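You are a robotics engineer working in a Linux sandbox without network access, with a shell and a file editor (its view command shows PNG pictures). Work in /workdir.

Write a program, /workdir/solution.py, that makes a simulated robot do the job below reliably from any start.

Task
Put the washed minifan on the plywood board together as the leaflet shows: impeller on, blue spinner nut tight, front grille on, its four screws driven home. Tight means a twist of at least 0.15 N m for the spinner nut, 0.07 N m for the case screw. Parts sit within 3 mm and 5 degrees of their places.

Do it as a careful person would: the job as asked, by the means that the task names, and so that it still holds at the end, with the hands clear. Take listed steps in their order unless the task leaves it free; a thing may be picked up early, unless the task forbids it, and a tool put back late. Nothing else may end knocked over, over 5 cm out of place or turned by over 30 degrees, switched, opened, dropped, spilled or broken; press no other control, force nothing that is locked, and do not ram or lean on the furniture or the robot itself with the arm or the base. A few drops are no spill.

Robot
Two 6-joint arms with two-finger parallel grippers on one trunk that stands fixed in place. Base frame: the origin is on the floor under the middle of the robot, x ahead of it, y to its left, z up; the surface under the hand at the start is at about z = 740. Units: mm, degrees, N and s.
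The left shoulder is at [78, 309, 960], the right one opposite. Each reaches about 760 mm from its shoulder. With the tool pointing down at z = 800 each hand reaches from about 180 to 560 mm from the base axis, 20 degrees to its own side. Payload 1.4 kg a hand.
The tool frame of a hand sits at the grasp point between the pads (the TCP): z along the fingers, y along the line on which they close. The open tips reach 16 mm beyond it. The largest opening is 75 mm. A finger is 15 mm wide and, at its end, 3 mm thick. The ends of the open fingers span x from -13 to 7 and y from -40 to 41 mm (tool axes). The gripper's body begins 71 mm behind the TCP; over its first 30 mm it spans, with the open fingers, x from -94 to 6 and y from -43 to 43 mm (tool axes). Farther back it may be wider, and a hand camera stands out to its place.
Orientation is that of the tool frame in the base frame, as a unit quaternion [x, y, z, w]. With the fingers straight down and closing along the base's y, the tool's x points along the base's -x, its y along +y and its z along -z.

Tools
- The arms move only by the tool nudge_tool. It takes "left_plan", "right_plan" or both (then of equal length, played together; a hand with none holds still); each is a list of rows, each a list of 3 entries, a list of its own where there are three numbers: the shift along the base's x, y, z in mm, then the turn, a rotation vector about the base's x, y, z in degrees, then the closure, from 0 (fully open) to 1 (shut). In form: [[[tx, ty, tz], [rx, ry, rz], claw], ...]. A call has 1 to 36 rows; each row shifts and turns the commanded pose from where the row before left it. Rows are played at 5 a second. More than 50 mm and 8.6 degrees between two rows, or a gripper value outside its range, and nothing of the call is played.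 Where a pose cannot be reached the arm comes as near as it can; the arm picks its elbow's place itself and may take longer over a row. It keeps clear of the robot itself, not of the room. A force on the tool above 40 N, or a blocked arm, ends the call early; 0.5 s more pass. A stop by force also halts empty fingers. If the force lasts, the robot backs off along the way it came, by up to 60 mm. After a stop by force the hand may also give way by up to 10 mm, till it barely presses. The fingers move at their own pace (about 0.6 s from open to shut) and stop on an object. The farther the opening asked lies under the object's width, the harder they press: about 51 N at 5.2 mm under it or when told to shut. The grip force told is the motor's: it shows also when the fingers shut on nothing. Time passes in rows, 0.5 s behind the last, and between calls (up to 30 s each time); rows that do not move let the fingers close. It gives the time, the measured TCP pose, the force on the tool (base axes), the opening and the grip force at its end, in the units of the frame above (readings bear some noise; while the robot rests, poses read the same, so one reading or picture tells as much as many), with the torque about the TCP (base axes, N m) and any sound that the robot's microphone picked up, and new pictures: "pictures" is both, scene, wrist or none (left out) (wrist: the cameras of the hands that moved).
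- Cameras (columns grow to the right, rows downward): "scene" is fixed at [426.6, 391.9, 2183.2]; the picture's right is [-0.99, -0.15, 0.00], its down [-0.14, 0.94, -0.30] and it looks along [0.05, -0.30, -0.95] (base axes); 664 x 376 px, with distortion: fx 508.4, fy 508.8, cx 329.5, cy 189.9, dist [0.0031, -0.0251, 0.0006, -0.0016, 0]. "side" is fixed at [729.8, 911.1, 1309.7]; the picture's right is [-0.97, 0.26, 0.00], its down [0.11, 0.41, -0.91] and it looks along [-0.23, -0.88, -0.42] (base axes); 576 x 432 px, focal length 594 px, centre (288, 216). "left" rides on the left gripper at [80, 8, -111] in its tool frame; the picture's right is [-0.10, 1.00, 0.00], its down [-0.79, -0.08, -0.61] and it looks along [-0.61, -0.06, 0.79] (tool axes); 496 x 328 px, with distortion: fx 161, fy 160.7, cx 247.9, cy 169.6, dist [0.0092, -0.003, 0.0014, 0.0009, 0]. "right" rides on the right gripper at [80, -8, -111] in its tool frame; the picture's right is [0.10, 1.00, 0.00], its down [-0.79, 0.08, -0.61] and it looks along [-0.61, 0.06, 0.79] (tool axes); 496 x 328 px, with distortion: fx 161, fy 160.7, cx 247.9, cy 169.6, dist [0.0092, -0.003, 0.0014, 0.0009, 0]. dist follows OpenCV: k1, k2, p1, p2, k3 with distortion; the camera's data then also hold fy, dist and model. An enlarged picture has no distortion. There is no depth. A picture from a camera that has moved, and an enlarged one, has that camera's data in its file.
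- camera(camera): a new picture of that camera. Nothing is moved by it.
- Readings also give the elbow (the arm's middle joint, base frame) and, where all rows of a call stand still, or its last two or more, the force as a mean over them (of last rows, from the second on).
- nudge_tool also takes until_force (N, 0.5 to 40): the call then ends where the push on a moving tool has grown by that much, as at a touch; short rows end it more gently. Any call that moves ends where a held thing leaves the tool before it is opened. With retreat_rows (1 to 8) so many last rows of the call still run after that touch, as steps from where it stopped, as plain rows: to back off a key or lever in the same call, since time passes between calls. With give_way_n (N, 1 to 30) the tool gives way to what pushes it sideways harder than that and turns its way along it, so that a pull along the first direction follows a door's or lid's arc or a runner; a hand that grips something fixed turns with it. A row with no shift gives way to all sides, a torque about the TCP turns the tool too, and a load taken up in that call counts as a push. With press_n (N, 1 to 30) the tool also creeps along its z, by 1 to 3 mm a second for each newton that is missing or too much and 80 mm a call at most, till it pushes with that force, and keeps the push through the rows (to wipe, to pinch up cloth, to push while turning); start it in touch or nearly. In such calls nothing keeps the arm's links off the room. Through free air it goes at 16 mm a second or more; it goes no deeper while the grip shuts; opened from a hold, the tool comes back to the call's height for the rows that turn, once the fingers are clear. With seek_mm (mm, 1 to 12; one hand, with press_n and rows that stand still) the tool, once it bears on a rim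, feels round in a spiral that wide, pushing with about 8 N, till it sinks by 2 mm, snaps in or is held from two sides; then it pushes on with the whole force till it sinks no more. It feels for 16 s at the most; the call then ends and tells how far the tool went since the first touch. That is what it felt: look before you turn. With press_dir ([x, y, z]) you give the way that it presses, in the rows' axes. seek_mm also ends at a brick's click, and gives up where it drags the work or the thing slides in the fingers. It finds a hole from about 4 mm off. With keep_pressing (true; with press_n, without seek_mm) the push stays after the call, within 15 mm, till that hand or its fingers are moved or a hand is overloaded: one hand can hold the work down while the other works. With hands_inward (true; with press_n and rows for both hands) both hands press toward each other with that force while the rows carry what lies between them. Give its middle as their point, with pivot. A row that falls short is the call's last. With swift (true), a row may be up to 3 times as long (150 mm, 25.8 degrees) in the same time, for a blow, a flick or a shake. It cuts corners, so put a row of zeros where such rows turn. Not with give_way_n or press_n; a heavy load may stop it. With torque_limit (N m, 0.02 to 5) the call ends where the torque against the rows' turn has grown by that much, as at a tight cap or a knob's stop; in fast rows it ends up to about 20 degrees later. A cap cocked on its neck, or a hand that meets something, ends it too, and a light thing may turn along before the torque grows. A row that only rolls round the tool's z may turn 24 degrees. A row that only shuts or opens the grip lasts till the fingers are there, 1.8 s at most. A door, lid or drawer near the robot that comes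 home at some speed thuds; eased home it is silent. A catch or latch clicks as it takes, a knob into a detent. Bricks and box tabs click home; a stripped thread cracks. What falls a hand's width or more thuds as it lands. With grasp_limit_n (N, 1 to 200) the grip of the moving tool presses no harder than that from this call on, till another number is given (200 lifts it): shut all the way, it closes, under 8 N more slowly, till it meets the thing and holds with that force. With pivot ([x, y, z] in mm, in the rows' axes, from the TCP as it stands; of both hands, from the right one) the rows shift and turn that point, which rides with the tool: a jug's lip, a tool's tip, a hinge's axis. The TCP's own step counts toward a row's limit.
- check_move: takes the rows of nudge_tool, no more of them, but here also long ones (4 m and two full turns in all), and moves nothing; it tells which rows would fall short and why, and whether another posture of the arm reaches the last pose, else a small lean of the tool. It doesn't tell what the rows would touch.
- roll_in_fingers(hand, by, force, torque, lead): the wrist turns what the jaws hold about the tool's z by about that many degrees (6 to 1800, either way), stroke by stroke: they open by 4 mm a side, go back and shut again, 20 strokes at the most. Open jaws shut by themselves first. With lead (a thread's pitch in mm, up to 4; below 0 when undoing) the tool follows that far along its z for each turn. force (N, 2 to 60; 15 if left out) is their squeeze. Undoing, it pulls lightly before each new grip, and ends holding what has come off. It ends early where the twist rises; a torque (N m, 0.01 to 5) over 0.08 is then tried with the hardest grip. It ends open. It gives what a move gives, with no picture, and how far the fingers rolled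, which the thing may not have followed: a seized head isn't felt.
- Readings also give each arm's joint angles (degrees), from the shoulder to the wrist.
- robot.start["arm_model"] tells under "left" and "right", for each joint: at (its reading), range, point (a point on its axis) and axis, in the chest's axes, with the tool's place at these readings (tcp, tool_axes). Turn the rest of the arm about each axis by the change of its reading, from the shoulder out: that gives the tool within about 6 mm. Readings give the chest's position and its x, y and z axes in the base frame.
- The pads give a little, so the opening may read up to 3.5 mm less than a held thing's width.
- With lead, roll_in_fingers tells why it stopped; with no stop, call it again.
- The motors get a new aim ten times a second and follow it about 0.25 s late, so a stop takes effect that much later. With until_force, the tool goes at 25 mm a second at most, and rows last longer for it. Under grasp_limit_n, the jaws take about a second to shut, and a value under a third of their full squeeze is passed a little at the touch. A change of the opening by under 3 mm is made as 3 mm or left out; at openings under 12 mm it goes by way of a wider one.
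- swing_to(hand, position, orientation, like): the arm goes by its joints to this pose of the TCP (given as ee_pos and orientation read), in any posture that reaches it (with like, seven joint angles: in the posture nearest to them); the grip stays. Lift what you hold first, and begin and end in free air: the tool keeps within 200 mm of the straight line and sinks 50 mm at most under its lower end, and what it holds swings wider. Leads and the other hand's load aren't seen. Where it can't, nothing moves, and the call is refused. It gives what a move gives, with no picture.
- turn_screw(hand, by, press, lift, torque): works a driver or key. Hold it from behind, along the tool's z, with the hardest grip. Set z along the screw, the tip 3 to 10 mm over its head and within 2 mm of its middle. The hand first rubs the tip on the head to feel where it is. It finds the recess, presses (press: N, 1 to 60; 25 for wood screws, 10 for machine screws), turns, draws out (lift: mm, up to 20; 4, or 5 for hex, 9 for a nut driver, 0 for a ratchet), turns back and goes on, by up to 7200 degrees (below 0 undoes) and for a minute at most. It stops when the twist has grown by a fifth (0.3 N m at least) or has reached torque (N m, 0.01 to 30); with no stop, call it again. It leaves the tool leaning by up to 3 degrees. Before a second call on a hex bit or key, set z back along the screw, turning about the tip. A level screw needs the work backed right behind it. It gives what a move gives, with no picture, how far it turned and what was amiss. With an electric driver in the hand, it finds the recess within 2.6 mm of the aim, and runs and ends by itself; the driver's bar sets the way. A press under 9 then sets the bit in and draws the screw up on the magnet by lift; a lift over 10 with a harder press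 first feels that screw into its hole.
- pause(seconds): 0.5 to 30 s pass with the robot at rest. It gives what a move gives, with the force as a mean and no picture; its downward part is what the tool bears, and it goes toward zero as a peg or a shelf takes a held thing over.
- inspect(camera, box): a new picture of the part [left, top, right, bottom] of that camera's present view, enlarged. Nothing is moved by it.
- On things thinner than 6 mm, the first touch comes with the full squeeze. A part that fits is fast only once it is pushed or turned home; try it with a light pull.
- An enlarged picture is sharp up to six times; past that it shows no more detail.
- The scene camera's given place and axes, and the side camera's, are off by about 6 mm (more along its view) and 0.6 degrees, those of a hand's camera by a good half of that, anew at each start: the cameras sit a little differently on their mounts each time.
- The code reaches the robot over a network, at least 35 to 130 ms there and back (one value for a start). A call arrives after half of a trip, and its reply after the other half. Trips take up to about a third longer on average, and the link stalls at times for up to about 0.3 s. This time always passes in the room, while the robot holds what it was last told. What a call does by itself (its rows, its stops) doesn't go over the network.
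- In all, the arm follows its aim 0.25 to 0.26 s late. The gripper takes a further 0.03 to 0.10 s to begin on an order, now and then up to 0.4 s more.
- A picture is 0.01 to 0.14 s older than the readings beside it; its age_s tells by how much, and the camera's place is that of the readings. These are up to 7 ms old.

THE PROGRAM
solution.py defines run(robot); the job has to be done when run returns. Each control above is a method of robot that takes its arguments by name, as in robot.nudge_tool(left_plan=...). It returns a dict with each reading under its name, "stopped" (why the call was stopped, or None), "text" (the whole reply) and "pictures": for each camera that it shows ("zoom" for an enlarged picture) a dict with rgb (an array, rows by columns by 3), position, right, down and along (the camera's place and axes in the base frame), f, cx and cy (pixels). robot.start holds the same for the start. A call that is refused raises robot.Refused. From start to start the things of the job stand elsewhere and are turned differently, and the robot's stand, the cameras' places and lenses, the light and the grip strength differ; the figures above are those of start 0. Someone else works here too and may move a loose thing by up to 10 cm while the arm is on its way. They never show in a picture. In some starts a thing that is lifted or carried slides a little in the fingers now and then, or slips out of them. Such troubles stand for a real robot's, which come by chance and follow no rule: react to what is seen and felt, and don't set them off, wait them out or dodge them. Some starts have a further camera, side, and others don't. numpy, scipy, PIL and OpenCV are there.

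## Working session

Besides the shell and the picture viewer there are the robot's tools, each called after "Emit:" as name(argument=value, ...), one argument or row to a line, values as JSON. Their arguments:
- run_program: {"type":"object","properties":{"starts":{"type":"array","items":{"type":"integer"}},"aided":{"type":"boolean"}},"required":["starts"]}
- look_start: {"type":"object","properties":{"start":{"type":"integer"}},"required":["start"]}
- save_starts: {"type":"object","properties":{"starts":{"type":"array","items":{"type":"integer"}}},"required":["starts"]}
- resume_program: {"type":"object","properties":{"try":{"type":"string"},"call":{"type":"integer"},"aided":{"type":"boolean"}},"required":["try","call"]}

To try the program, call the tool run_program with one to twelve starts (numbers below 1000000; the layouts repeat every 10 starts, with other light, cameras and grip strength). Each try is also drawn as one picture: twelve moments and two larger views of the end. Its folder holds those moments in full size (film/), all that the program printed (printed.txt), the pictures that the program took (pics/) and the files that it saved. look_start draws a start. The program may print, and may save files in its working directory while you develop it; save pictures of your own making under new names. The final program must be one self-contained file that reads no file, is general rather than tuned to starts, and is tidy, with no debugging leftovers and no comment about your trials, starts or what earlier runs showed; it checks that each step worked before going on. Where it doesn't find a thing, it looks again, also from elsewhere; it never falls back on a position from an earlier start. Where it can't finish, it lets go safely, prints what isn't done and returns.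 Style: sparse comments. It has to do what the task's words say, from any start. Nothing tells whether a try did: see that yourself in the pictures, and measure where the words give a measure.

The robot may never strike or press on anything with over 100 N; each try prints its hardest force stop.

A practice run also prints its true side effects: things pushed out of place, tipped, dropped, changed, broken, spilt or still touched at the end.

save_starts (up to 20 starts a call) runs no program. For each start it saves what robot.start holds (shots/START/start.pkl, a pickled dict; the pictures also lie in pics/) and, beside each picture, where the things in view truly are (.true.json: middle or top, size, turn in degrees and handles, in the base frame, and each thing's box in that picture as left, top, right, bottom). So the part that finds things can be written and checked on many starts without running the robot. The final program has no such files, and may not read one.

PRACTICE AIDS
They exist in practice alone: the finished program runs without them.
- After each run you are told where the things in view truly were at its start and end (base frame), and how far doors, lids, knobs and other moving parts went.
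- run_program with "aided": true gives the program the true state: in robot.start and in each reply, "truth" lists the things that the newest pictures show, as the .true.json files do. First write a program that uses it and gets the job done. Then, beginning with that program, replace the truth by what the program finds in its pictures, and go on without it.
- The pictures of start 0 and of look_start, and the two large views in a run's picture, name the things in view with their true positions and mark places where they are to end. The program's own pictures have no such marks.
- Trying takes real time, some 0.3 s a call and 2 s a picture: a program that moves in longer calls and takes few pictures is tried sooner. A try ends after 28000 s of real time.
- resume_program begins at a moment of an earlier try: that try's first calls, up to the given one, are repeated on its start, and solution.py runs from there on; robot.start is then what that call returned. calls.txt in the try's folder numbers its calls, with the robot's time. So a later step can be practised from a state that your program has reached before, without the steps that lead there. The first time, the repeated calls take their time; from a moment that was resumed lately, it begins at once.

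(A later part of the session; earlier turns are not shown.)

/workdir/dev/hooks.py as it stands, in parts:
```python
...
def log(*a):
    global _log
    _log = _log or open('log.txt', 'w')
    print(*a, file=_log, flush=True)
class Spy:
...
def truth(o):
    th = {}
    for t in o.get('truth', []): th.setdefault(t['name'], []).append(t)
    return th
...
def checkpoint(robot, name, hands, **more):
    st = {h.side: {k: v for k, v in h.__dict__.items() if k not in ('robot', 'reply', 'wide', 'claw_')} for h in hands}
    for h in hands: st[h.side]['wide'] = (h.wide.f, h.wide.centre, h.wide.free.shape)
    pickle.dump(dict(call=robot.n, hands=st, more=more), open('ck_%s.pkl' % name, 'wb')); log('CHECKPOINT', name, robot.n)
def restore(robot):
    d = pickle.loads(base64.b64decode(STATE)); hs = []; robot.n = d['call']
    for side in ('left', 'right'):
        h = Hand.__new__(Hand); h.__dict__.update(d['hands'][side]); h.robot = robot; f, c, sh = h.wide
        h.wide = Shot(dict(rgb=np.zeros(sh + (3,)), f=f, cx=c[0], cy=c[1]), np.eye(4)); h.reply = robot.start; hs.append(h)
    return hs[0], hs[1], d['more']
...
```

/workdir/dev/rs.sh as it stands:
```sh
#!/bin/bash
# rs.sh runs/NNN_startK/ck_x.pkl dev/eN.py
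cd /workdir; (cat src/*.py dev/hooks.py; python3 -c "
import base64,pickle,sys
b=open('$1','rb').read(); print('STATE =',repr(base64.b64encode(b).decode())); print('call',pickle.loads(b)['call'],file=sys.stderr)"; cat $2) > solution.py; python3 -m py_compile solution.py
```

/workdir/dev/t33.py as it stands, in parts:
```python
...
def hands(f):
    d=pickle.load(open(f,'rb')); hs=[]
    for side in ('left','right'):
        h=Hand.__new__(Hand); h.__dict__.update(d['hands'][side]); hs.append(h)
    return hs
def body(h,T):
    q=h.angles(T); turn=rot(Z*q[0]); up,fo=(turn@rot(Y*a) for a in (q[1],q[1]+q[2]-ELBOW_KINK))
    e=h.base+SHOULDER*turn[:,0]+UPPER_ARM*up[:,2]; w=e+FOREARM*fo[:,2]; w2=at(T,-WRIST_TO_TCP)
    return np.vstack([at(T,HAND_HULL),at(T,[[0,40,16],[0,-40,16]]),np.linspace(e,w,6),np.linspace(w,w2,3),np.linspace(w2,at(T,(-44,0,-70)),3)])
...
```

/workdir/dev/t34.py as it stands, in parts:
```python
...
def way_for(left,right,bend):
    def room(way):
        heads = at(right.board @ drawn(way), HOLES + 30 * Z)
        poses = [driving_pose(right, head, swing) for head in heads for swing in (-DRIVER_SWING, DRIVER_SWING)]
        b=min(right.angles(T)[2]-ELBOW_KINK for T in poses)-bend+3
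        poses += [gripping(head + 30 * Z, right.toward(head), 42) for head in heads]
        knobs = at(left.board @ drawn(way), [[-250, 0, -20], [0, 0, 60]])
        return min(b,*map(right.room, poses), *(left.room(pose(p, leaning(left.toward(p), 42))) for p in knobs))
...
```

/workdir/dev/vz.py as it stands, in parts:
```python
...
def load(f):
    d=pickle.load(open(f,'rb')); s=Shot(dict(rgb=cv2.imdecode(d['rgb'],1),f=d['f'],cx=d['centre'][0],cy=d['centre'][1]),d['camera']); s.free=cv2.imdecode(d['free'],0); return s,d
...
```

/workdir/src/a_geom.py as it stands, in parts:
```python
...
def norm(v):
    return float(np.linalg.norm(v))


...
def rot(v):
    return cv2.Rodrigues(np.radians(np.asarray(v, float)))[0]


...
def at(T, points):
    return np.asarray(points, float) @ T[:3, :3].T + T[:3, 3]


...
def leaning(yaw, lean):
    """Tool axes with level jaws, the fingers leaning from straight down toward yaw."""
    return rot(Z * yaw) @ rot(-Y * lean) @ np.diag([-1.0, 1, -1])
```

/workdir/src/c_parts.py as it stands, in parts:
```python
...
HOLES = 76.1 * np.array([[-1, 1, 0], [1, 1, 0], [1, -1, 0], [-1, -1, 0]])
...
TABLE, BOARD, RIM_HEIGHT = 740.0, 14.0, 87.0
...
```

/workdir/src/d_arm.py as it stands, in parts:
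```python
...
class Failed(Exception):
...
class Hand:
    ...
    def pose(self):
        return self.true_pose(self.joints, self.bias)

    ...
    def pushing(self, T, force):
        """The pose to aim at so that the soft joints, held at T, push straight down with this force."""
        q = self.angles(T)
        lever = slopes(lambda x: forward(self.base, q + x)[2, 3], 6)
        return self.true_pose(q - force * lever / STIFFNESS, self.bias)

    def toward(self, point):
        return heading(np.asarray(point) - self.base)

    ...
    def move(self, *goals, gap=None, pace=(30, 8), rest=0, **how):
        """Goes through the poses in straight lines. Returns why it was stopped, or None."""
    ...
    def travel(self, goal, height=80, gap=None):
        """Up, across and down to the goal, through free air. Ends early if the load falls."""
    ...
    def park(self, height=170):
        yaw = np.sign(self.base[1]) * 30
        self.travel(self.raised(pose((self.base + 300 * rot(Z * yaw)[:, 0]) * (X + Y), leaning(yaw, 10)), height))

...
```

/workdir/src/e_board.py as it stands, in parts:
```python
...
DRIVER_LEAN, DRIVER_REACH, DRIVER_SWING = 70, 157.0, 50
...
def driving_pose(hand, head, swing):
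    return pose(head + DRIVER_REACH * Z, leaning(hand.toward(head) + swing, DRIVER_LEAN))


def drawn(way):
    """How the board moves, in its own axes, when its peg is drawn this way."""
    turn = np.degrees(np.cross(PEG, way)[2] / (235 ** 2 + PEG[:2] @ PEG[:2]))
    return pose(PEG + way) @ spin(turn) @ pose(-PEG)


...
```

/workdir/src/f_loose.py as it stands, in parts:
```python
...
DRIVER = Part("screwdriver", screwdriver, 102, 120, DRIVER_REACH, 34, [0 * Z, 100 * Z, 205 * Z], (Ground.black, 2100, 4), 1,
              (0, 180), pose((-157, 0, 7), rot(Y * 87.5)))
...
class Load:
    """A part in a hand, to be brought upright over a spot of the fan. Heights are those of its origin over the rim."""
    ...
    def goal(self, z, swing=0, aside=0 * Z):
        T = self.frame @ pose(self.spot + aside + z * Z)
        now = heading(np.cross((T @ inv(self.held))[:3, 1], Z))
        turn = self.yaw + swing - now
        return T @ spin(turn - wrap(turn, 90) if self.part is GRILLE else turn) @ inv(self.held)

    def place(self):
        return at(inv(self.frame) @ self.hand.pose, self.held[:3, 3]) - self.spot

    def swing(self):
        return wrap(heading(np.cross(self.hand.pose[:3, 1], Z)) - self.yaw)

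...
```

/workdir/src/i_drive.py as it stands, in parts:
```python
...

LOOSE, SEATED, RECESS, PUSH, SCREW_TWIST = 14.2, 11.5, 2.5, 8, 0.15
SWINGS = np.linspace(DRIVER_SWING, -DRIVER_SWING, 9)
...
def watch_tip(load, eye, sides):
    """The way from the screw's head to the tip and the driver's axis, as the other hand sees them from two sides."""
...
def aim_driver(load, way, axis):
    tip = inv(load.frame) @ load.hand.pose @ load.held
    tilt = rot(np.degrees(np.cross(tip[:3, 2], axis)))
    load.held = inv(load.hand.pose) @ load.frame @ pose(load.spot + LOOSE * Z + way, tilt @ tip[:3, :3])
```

```bash
cd /workdir && python3 - <<'E'
import re
s=open('src/i_drive.py').read()
s=s.replace("LOOSE, SEATED, RECESS, PUSH, SCREW_TWIST = 14.2, 11.5, 2.5, 8, 0.15","LOOSE, SEATED, PUSH, SCREW_TWIST = 14.2, 11.5, 8, 0.15")
s+='''

def lower_tip(load, spot, heights):
    """Brings the tip down over a spot in steps, each of which makes up for the lag of the one before."""
    for height in heights:
        load.hand.aim = load.hand.reading
        load.hand.move(load.goal(LOOSE + height, DRIVER_SWING, spot), pace=(3, 3))


def engage(load, eye):
    """Sets the tip into the screw's recess under the eye of the other hand. Returns how high the head is."""
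    for _ in range(5):
        load.hand.move(load.goal(LOOSE + 12, DRIVER_SWING), pace=(4, 4), rest=1)
        aim_driver(load, *watch_tip(load, eye, (1, -1))[:2])
        lower_tip(load, 0 * Z, (9, 6, 3, -4))
        way, axis, top = watch_tip(load, eye, (-1, 1))
        if norm(way[:2]) < 1.2 and way[2] < 0.8:
            aim_driver(load, 0 * Z, axis)
            return top[2]
    raise Failed("the screwdriver does not go into a screw")
'''
open('src/i_drive.py','w').write(s)
E
cat > dev/e22.py <<'E'
def screw_truth(robot,p,cam=True):
    if cam: robot.camera(camera='scene')
    th=truth(robot.last); ts=[t for t in th.get('case screw',[]) if norm((np.array(t['centre'])-p)[:2])<25]
    return [(t['centre'],t['yaw'],t['tilt']) for t in ts],[(t['centre'],t['tilt']) for t in th.get('cross screwdriver',[])]
def run(robot):
    robot=Spy(robot); L,R,more=restore(robot); h=R; held=more['held']
    hole=HOLES[2]; load=Load(R,DRIVER,held,hole); P=at(R.board,hole)
    h.travel(load.goal(LOOSE+20,50),-RIM_HEIGHT)
    log('TOP',engage(load,L)); L.park(); checkpoint(robot,'in',(L,R),home=more['home'],held=load.held)
    path=[0*Z]*len(SWINGS); pl=lambda: load.place()-LOOSE*Z
    for stroke in range(22):
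        h.move(*(h.pushing(load.goal(LOOSE,50,path[0]),f) for f in (4,6,8)),rest=1); log('STROKE',stroke,'start',pl(),screw_truth(robot,P))
        if stroke==0 or abs(pl()[2]-path[0][2])<1: path[0]=pl()
        tight=False
        for k in range(1,len(SWINGS)):
            g=path[k] if stroke else path[k-1]
            st=h.move(*(h.pushing(load.goal(LOOSE,b,g),PUSH) for b in (SWINGS[k]+6.25,SWINGS[k])),rest=1)
            log('   seg',k,'swing %.1f'%load.swing(),pl(),'twist',h.twist,screw_truth(robot,P) if stroke<3 or h.twist>.08 else '')
            path[k]=pl()
            if h.twist>0.12:
                checkpoint(robot,'near',(L,R),home=more['home'],held=load.held,path=path,k=k); return
        checkpoint(robot,'s%d'%stroke,(L,R),home=more['home'],held=load.held,path=path)
        h.move(load.goal(LOOSE,-50,path[-1]),load.goal(LOOSE+9,-50,path[-1]),pace=(5,8))
        log('   lifted',pl(),screw_truth(robot,P) if stroke<3 else '')
        h.move(*(load.goal(LOOSE+9,SWINGS[k],path[k]) for k in (6,4,2,0)),pace=(50,20),swift=True); log('   back',pl()-path[0])
        for up in (6,3,-2):
            lower_tip(load,path[0],(up,)); log('   down',up,pl()-path[0])
E
dev/rs.sh runs/025_start1/ck_driver.pkl dev/e22.py
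```

```text
call 381
```

Emit:
resume_program(
  try="025_start1",
  call=381,
  aided=true,
)

```text
start 1: the program ran to its end; ended at 1021 s after 380 calls; force stops 0; side effects: wf driver is still touched; picture: runs/029_start1/film.png
truly, at the start (base frame, mm): fan impeller middle [491.0, -222.0, 769.0], turned -138.0 degrees; front grille middle [784.0, 140.0, 773.0], turned -138.0 degrees; spinner nut middle [580.0, 155.0, 763.0], turned 47.0 degrees; case screw middle [417.0, -87.0, 773.0], turned -138.0 degrees; case screw middle [384.0, -49.0, 773.0], turned -138.0 degrees; case screw middle [384.0, -117.0, 773.0], turned -138.0 degrees; case screw middle [350.0, -79.0, 773.0], turned -138.0 degrees; cross screwdriver middle [355.0, -243.0, 769.0], turned -48.0 degrees; motor cage middle [603.0, -33.0, 797.0], turned -138.0 degrees; perfume box middle [146.0, -462.0, 758.0], turned -141.0 degrees; fan board middle [598.0, -26.0, 780.0], turned -138.0 degrees
truly, at the end (base frame, mm): fan impeller middle [517.0, -43.0, 815.0], turned -117.0 degrees; front grille middle [516.0, -44.0, 854.0], turned -138.0 degrees; spinner nut middle [517.0, -43.0, 839.0], turned 65.0 degrees; case screw middle [624.0, -48.0, 846.0], turned -145.0 degrees; case screw middle [521.0, 64.0, 846.0], turned -54.0 degrees; case screw middle [515.0, -152.0, 848.0], turned -165.0 degrees; case screw middle [409.0, -38.0, 845.0], turned -130.0 degrees; cross screwdriver middle [410.0, -46.0, 951.0], turned -95.0 degrees; motor cage middle [522.0, -49.0, 797.0], turned -138.0 degrees; fan board middle [517.0, -43.0, 780.0], turned -138.0 degrees
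```

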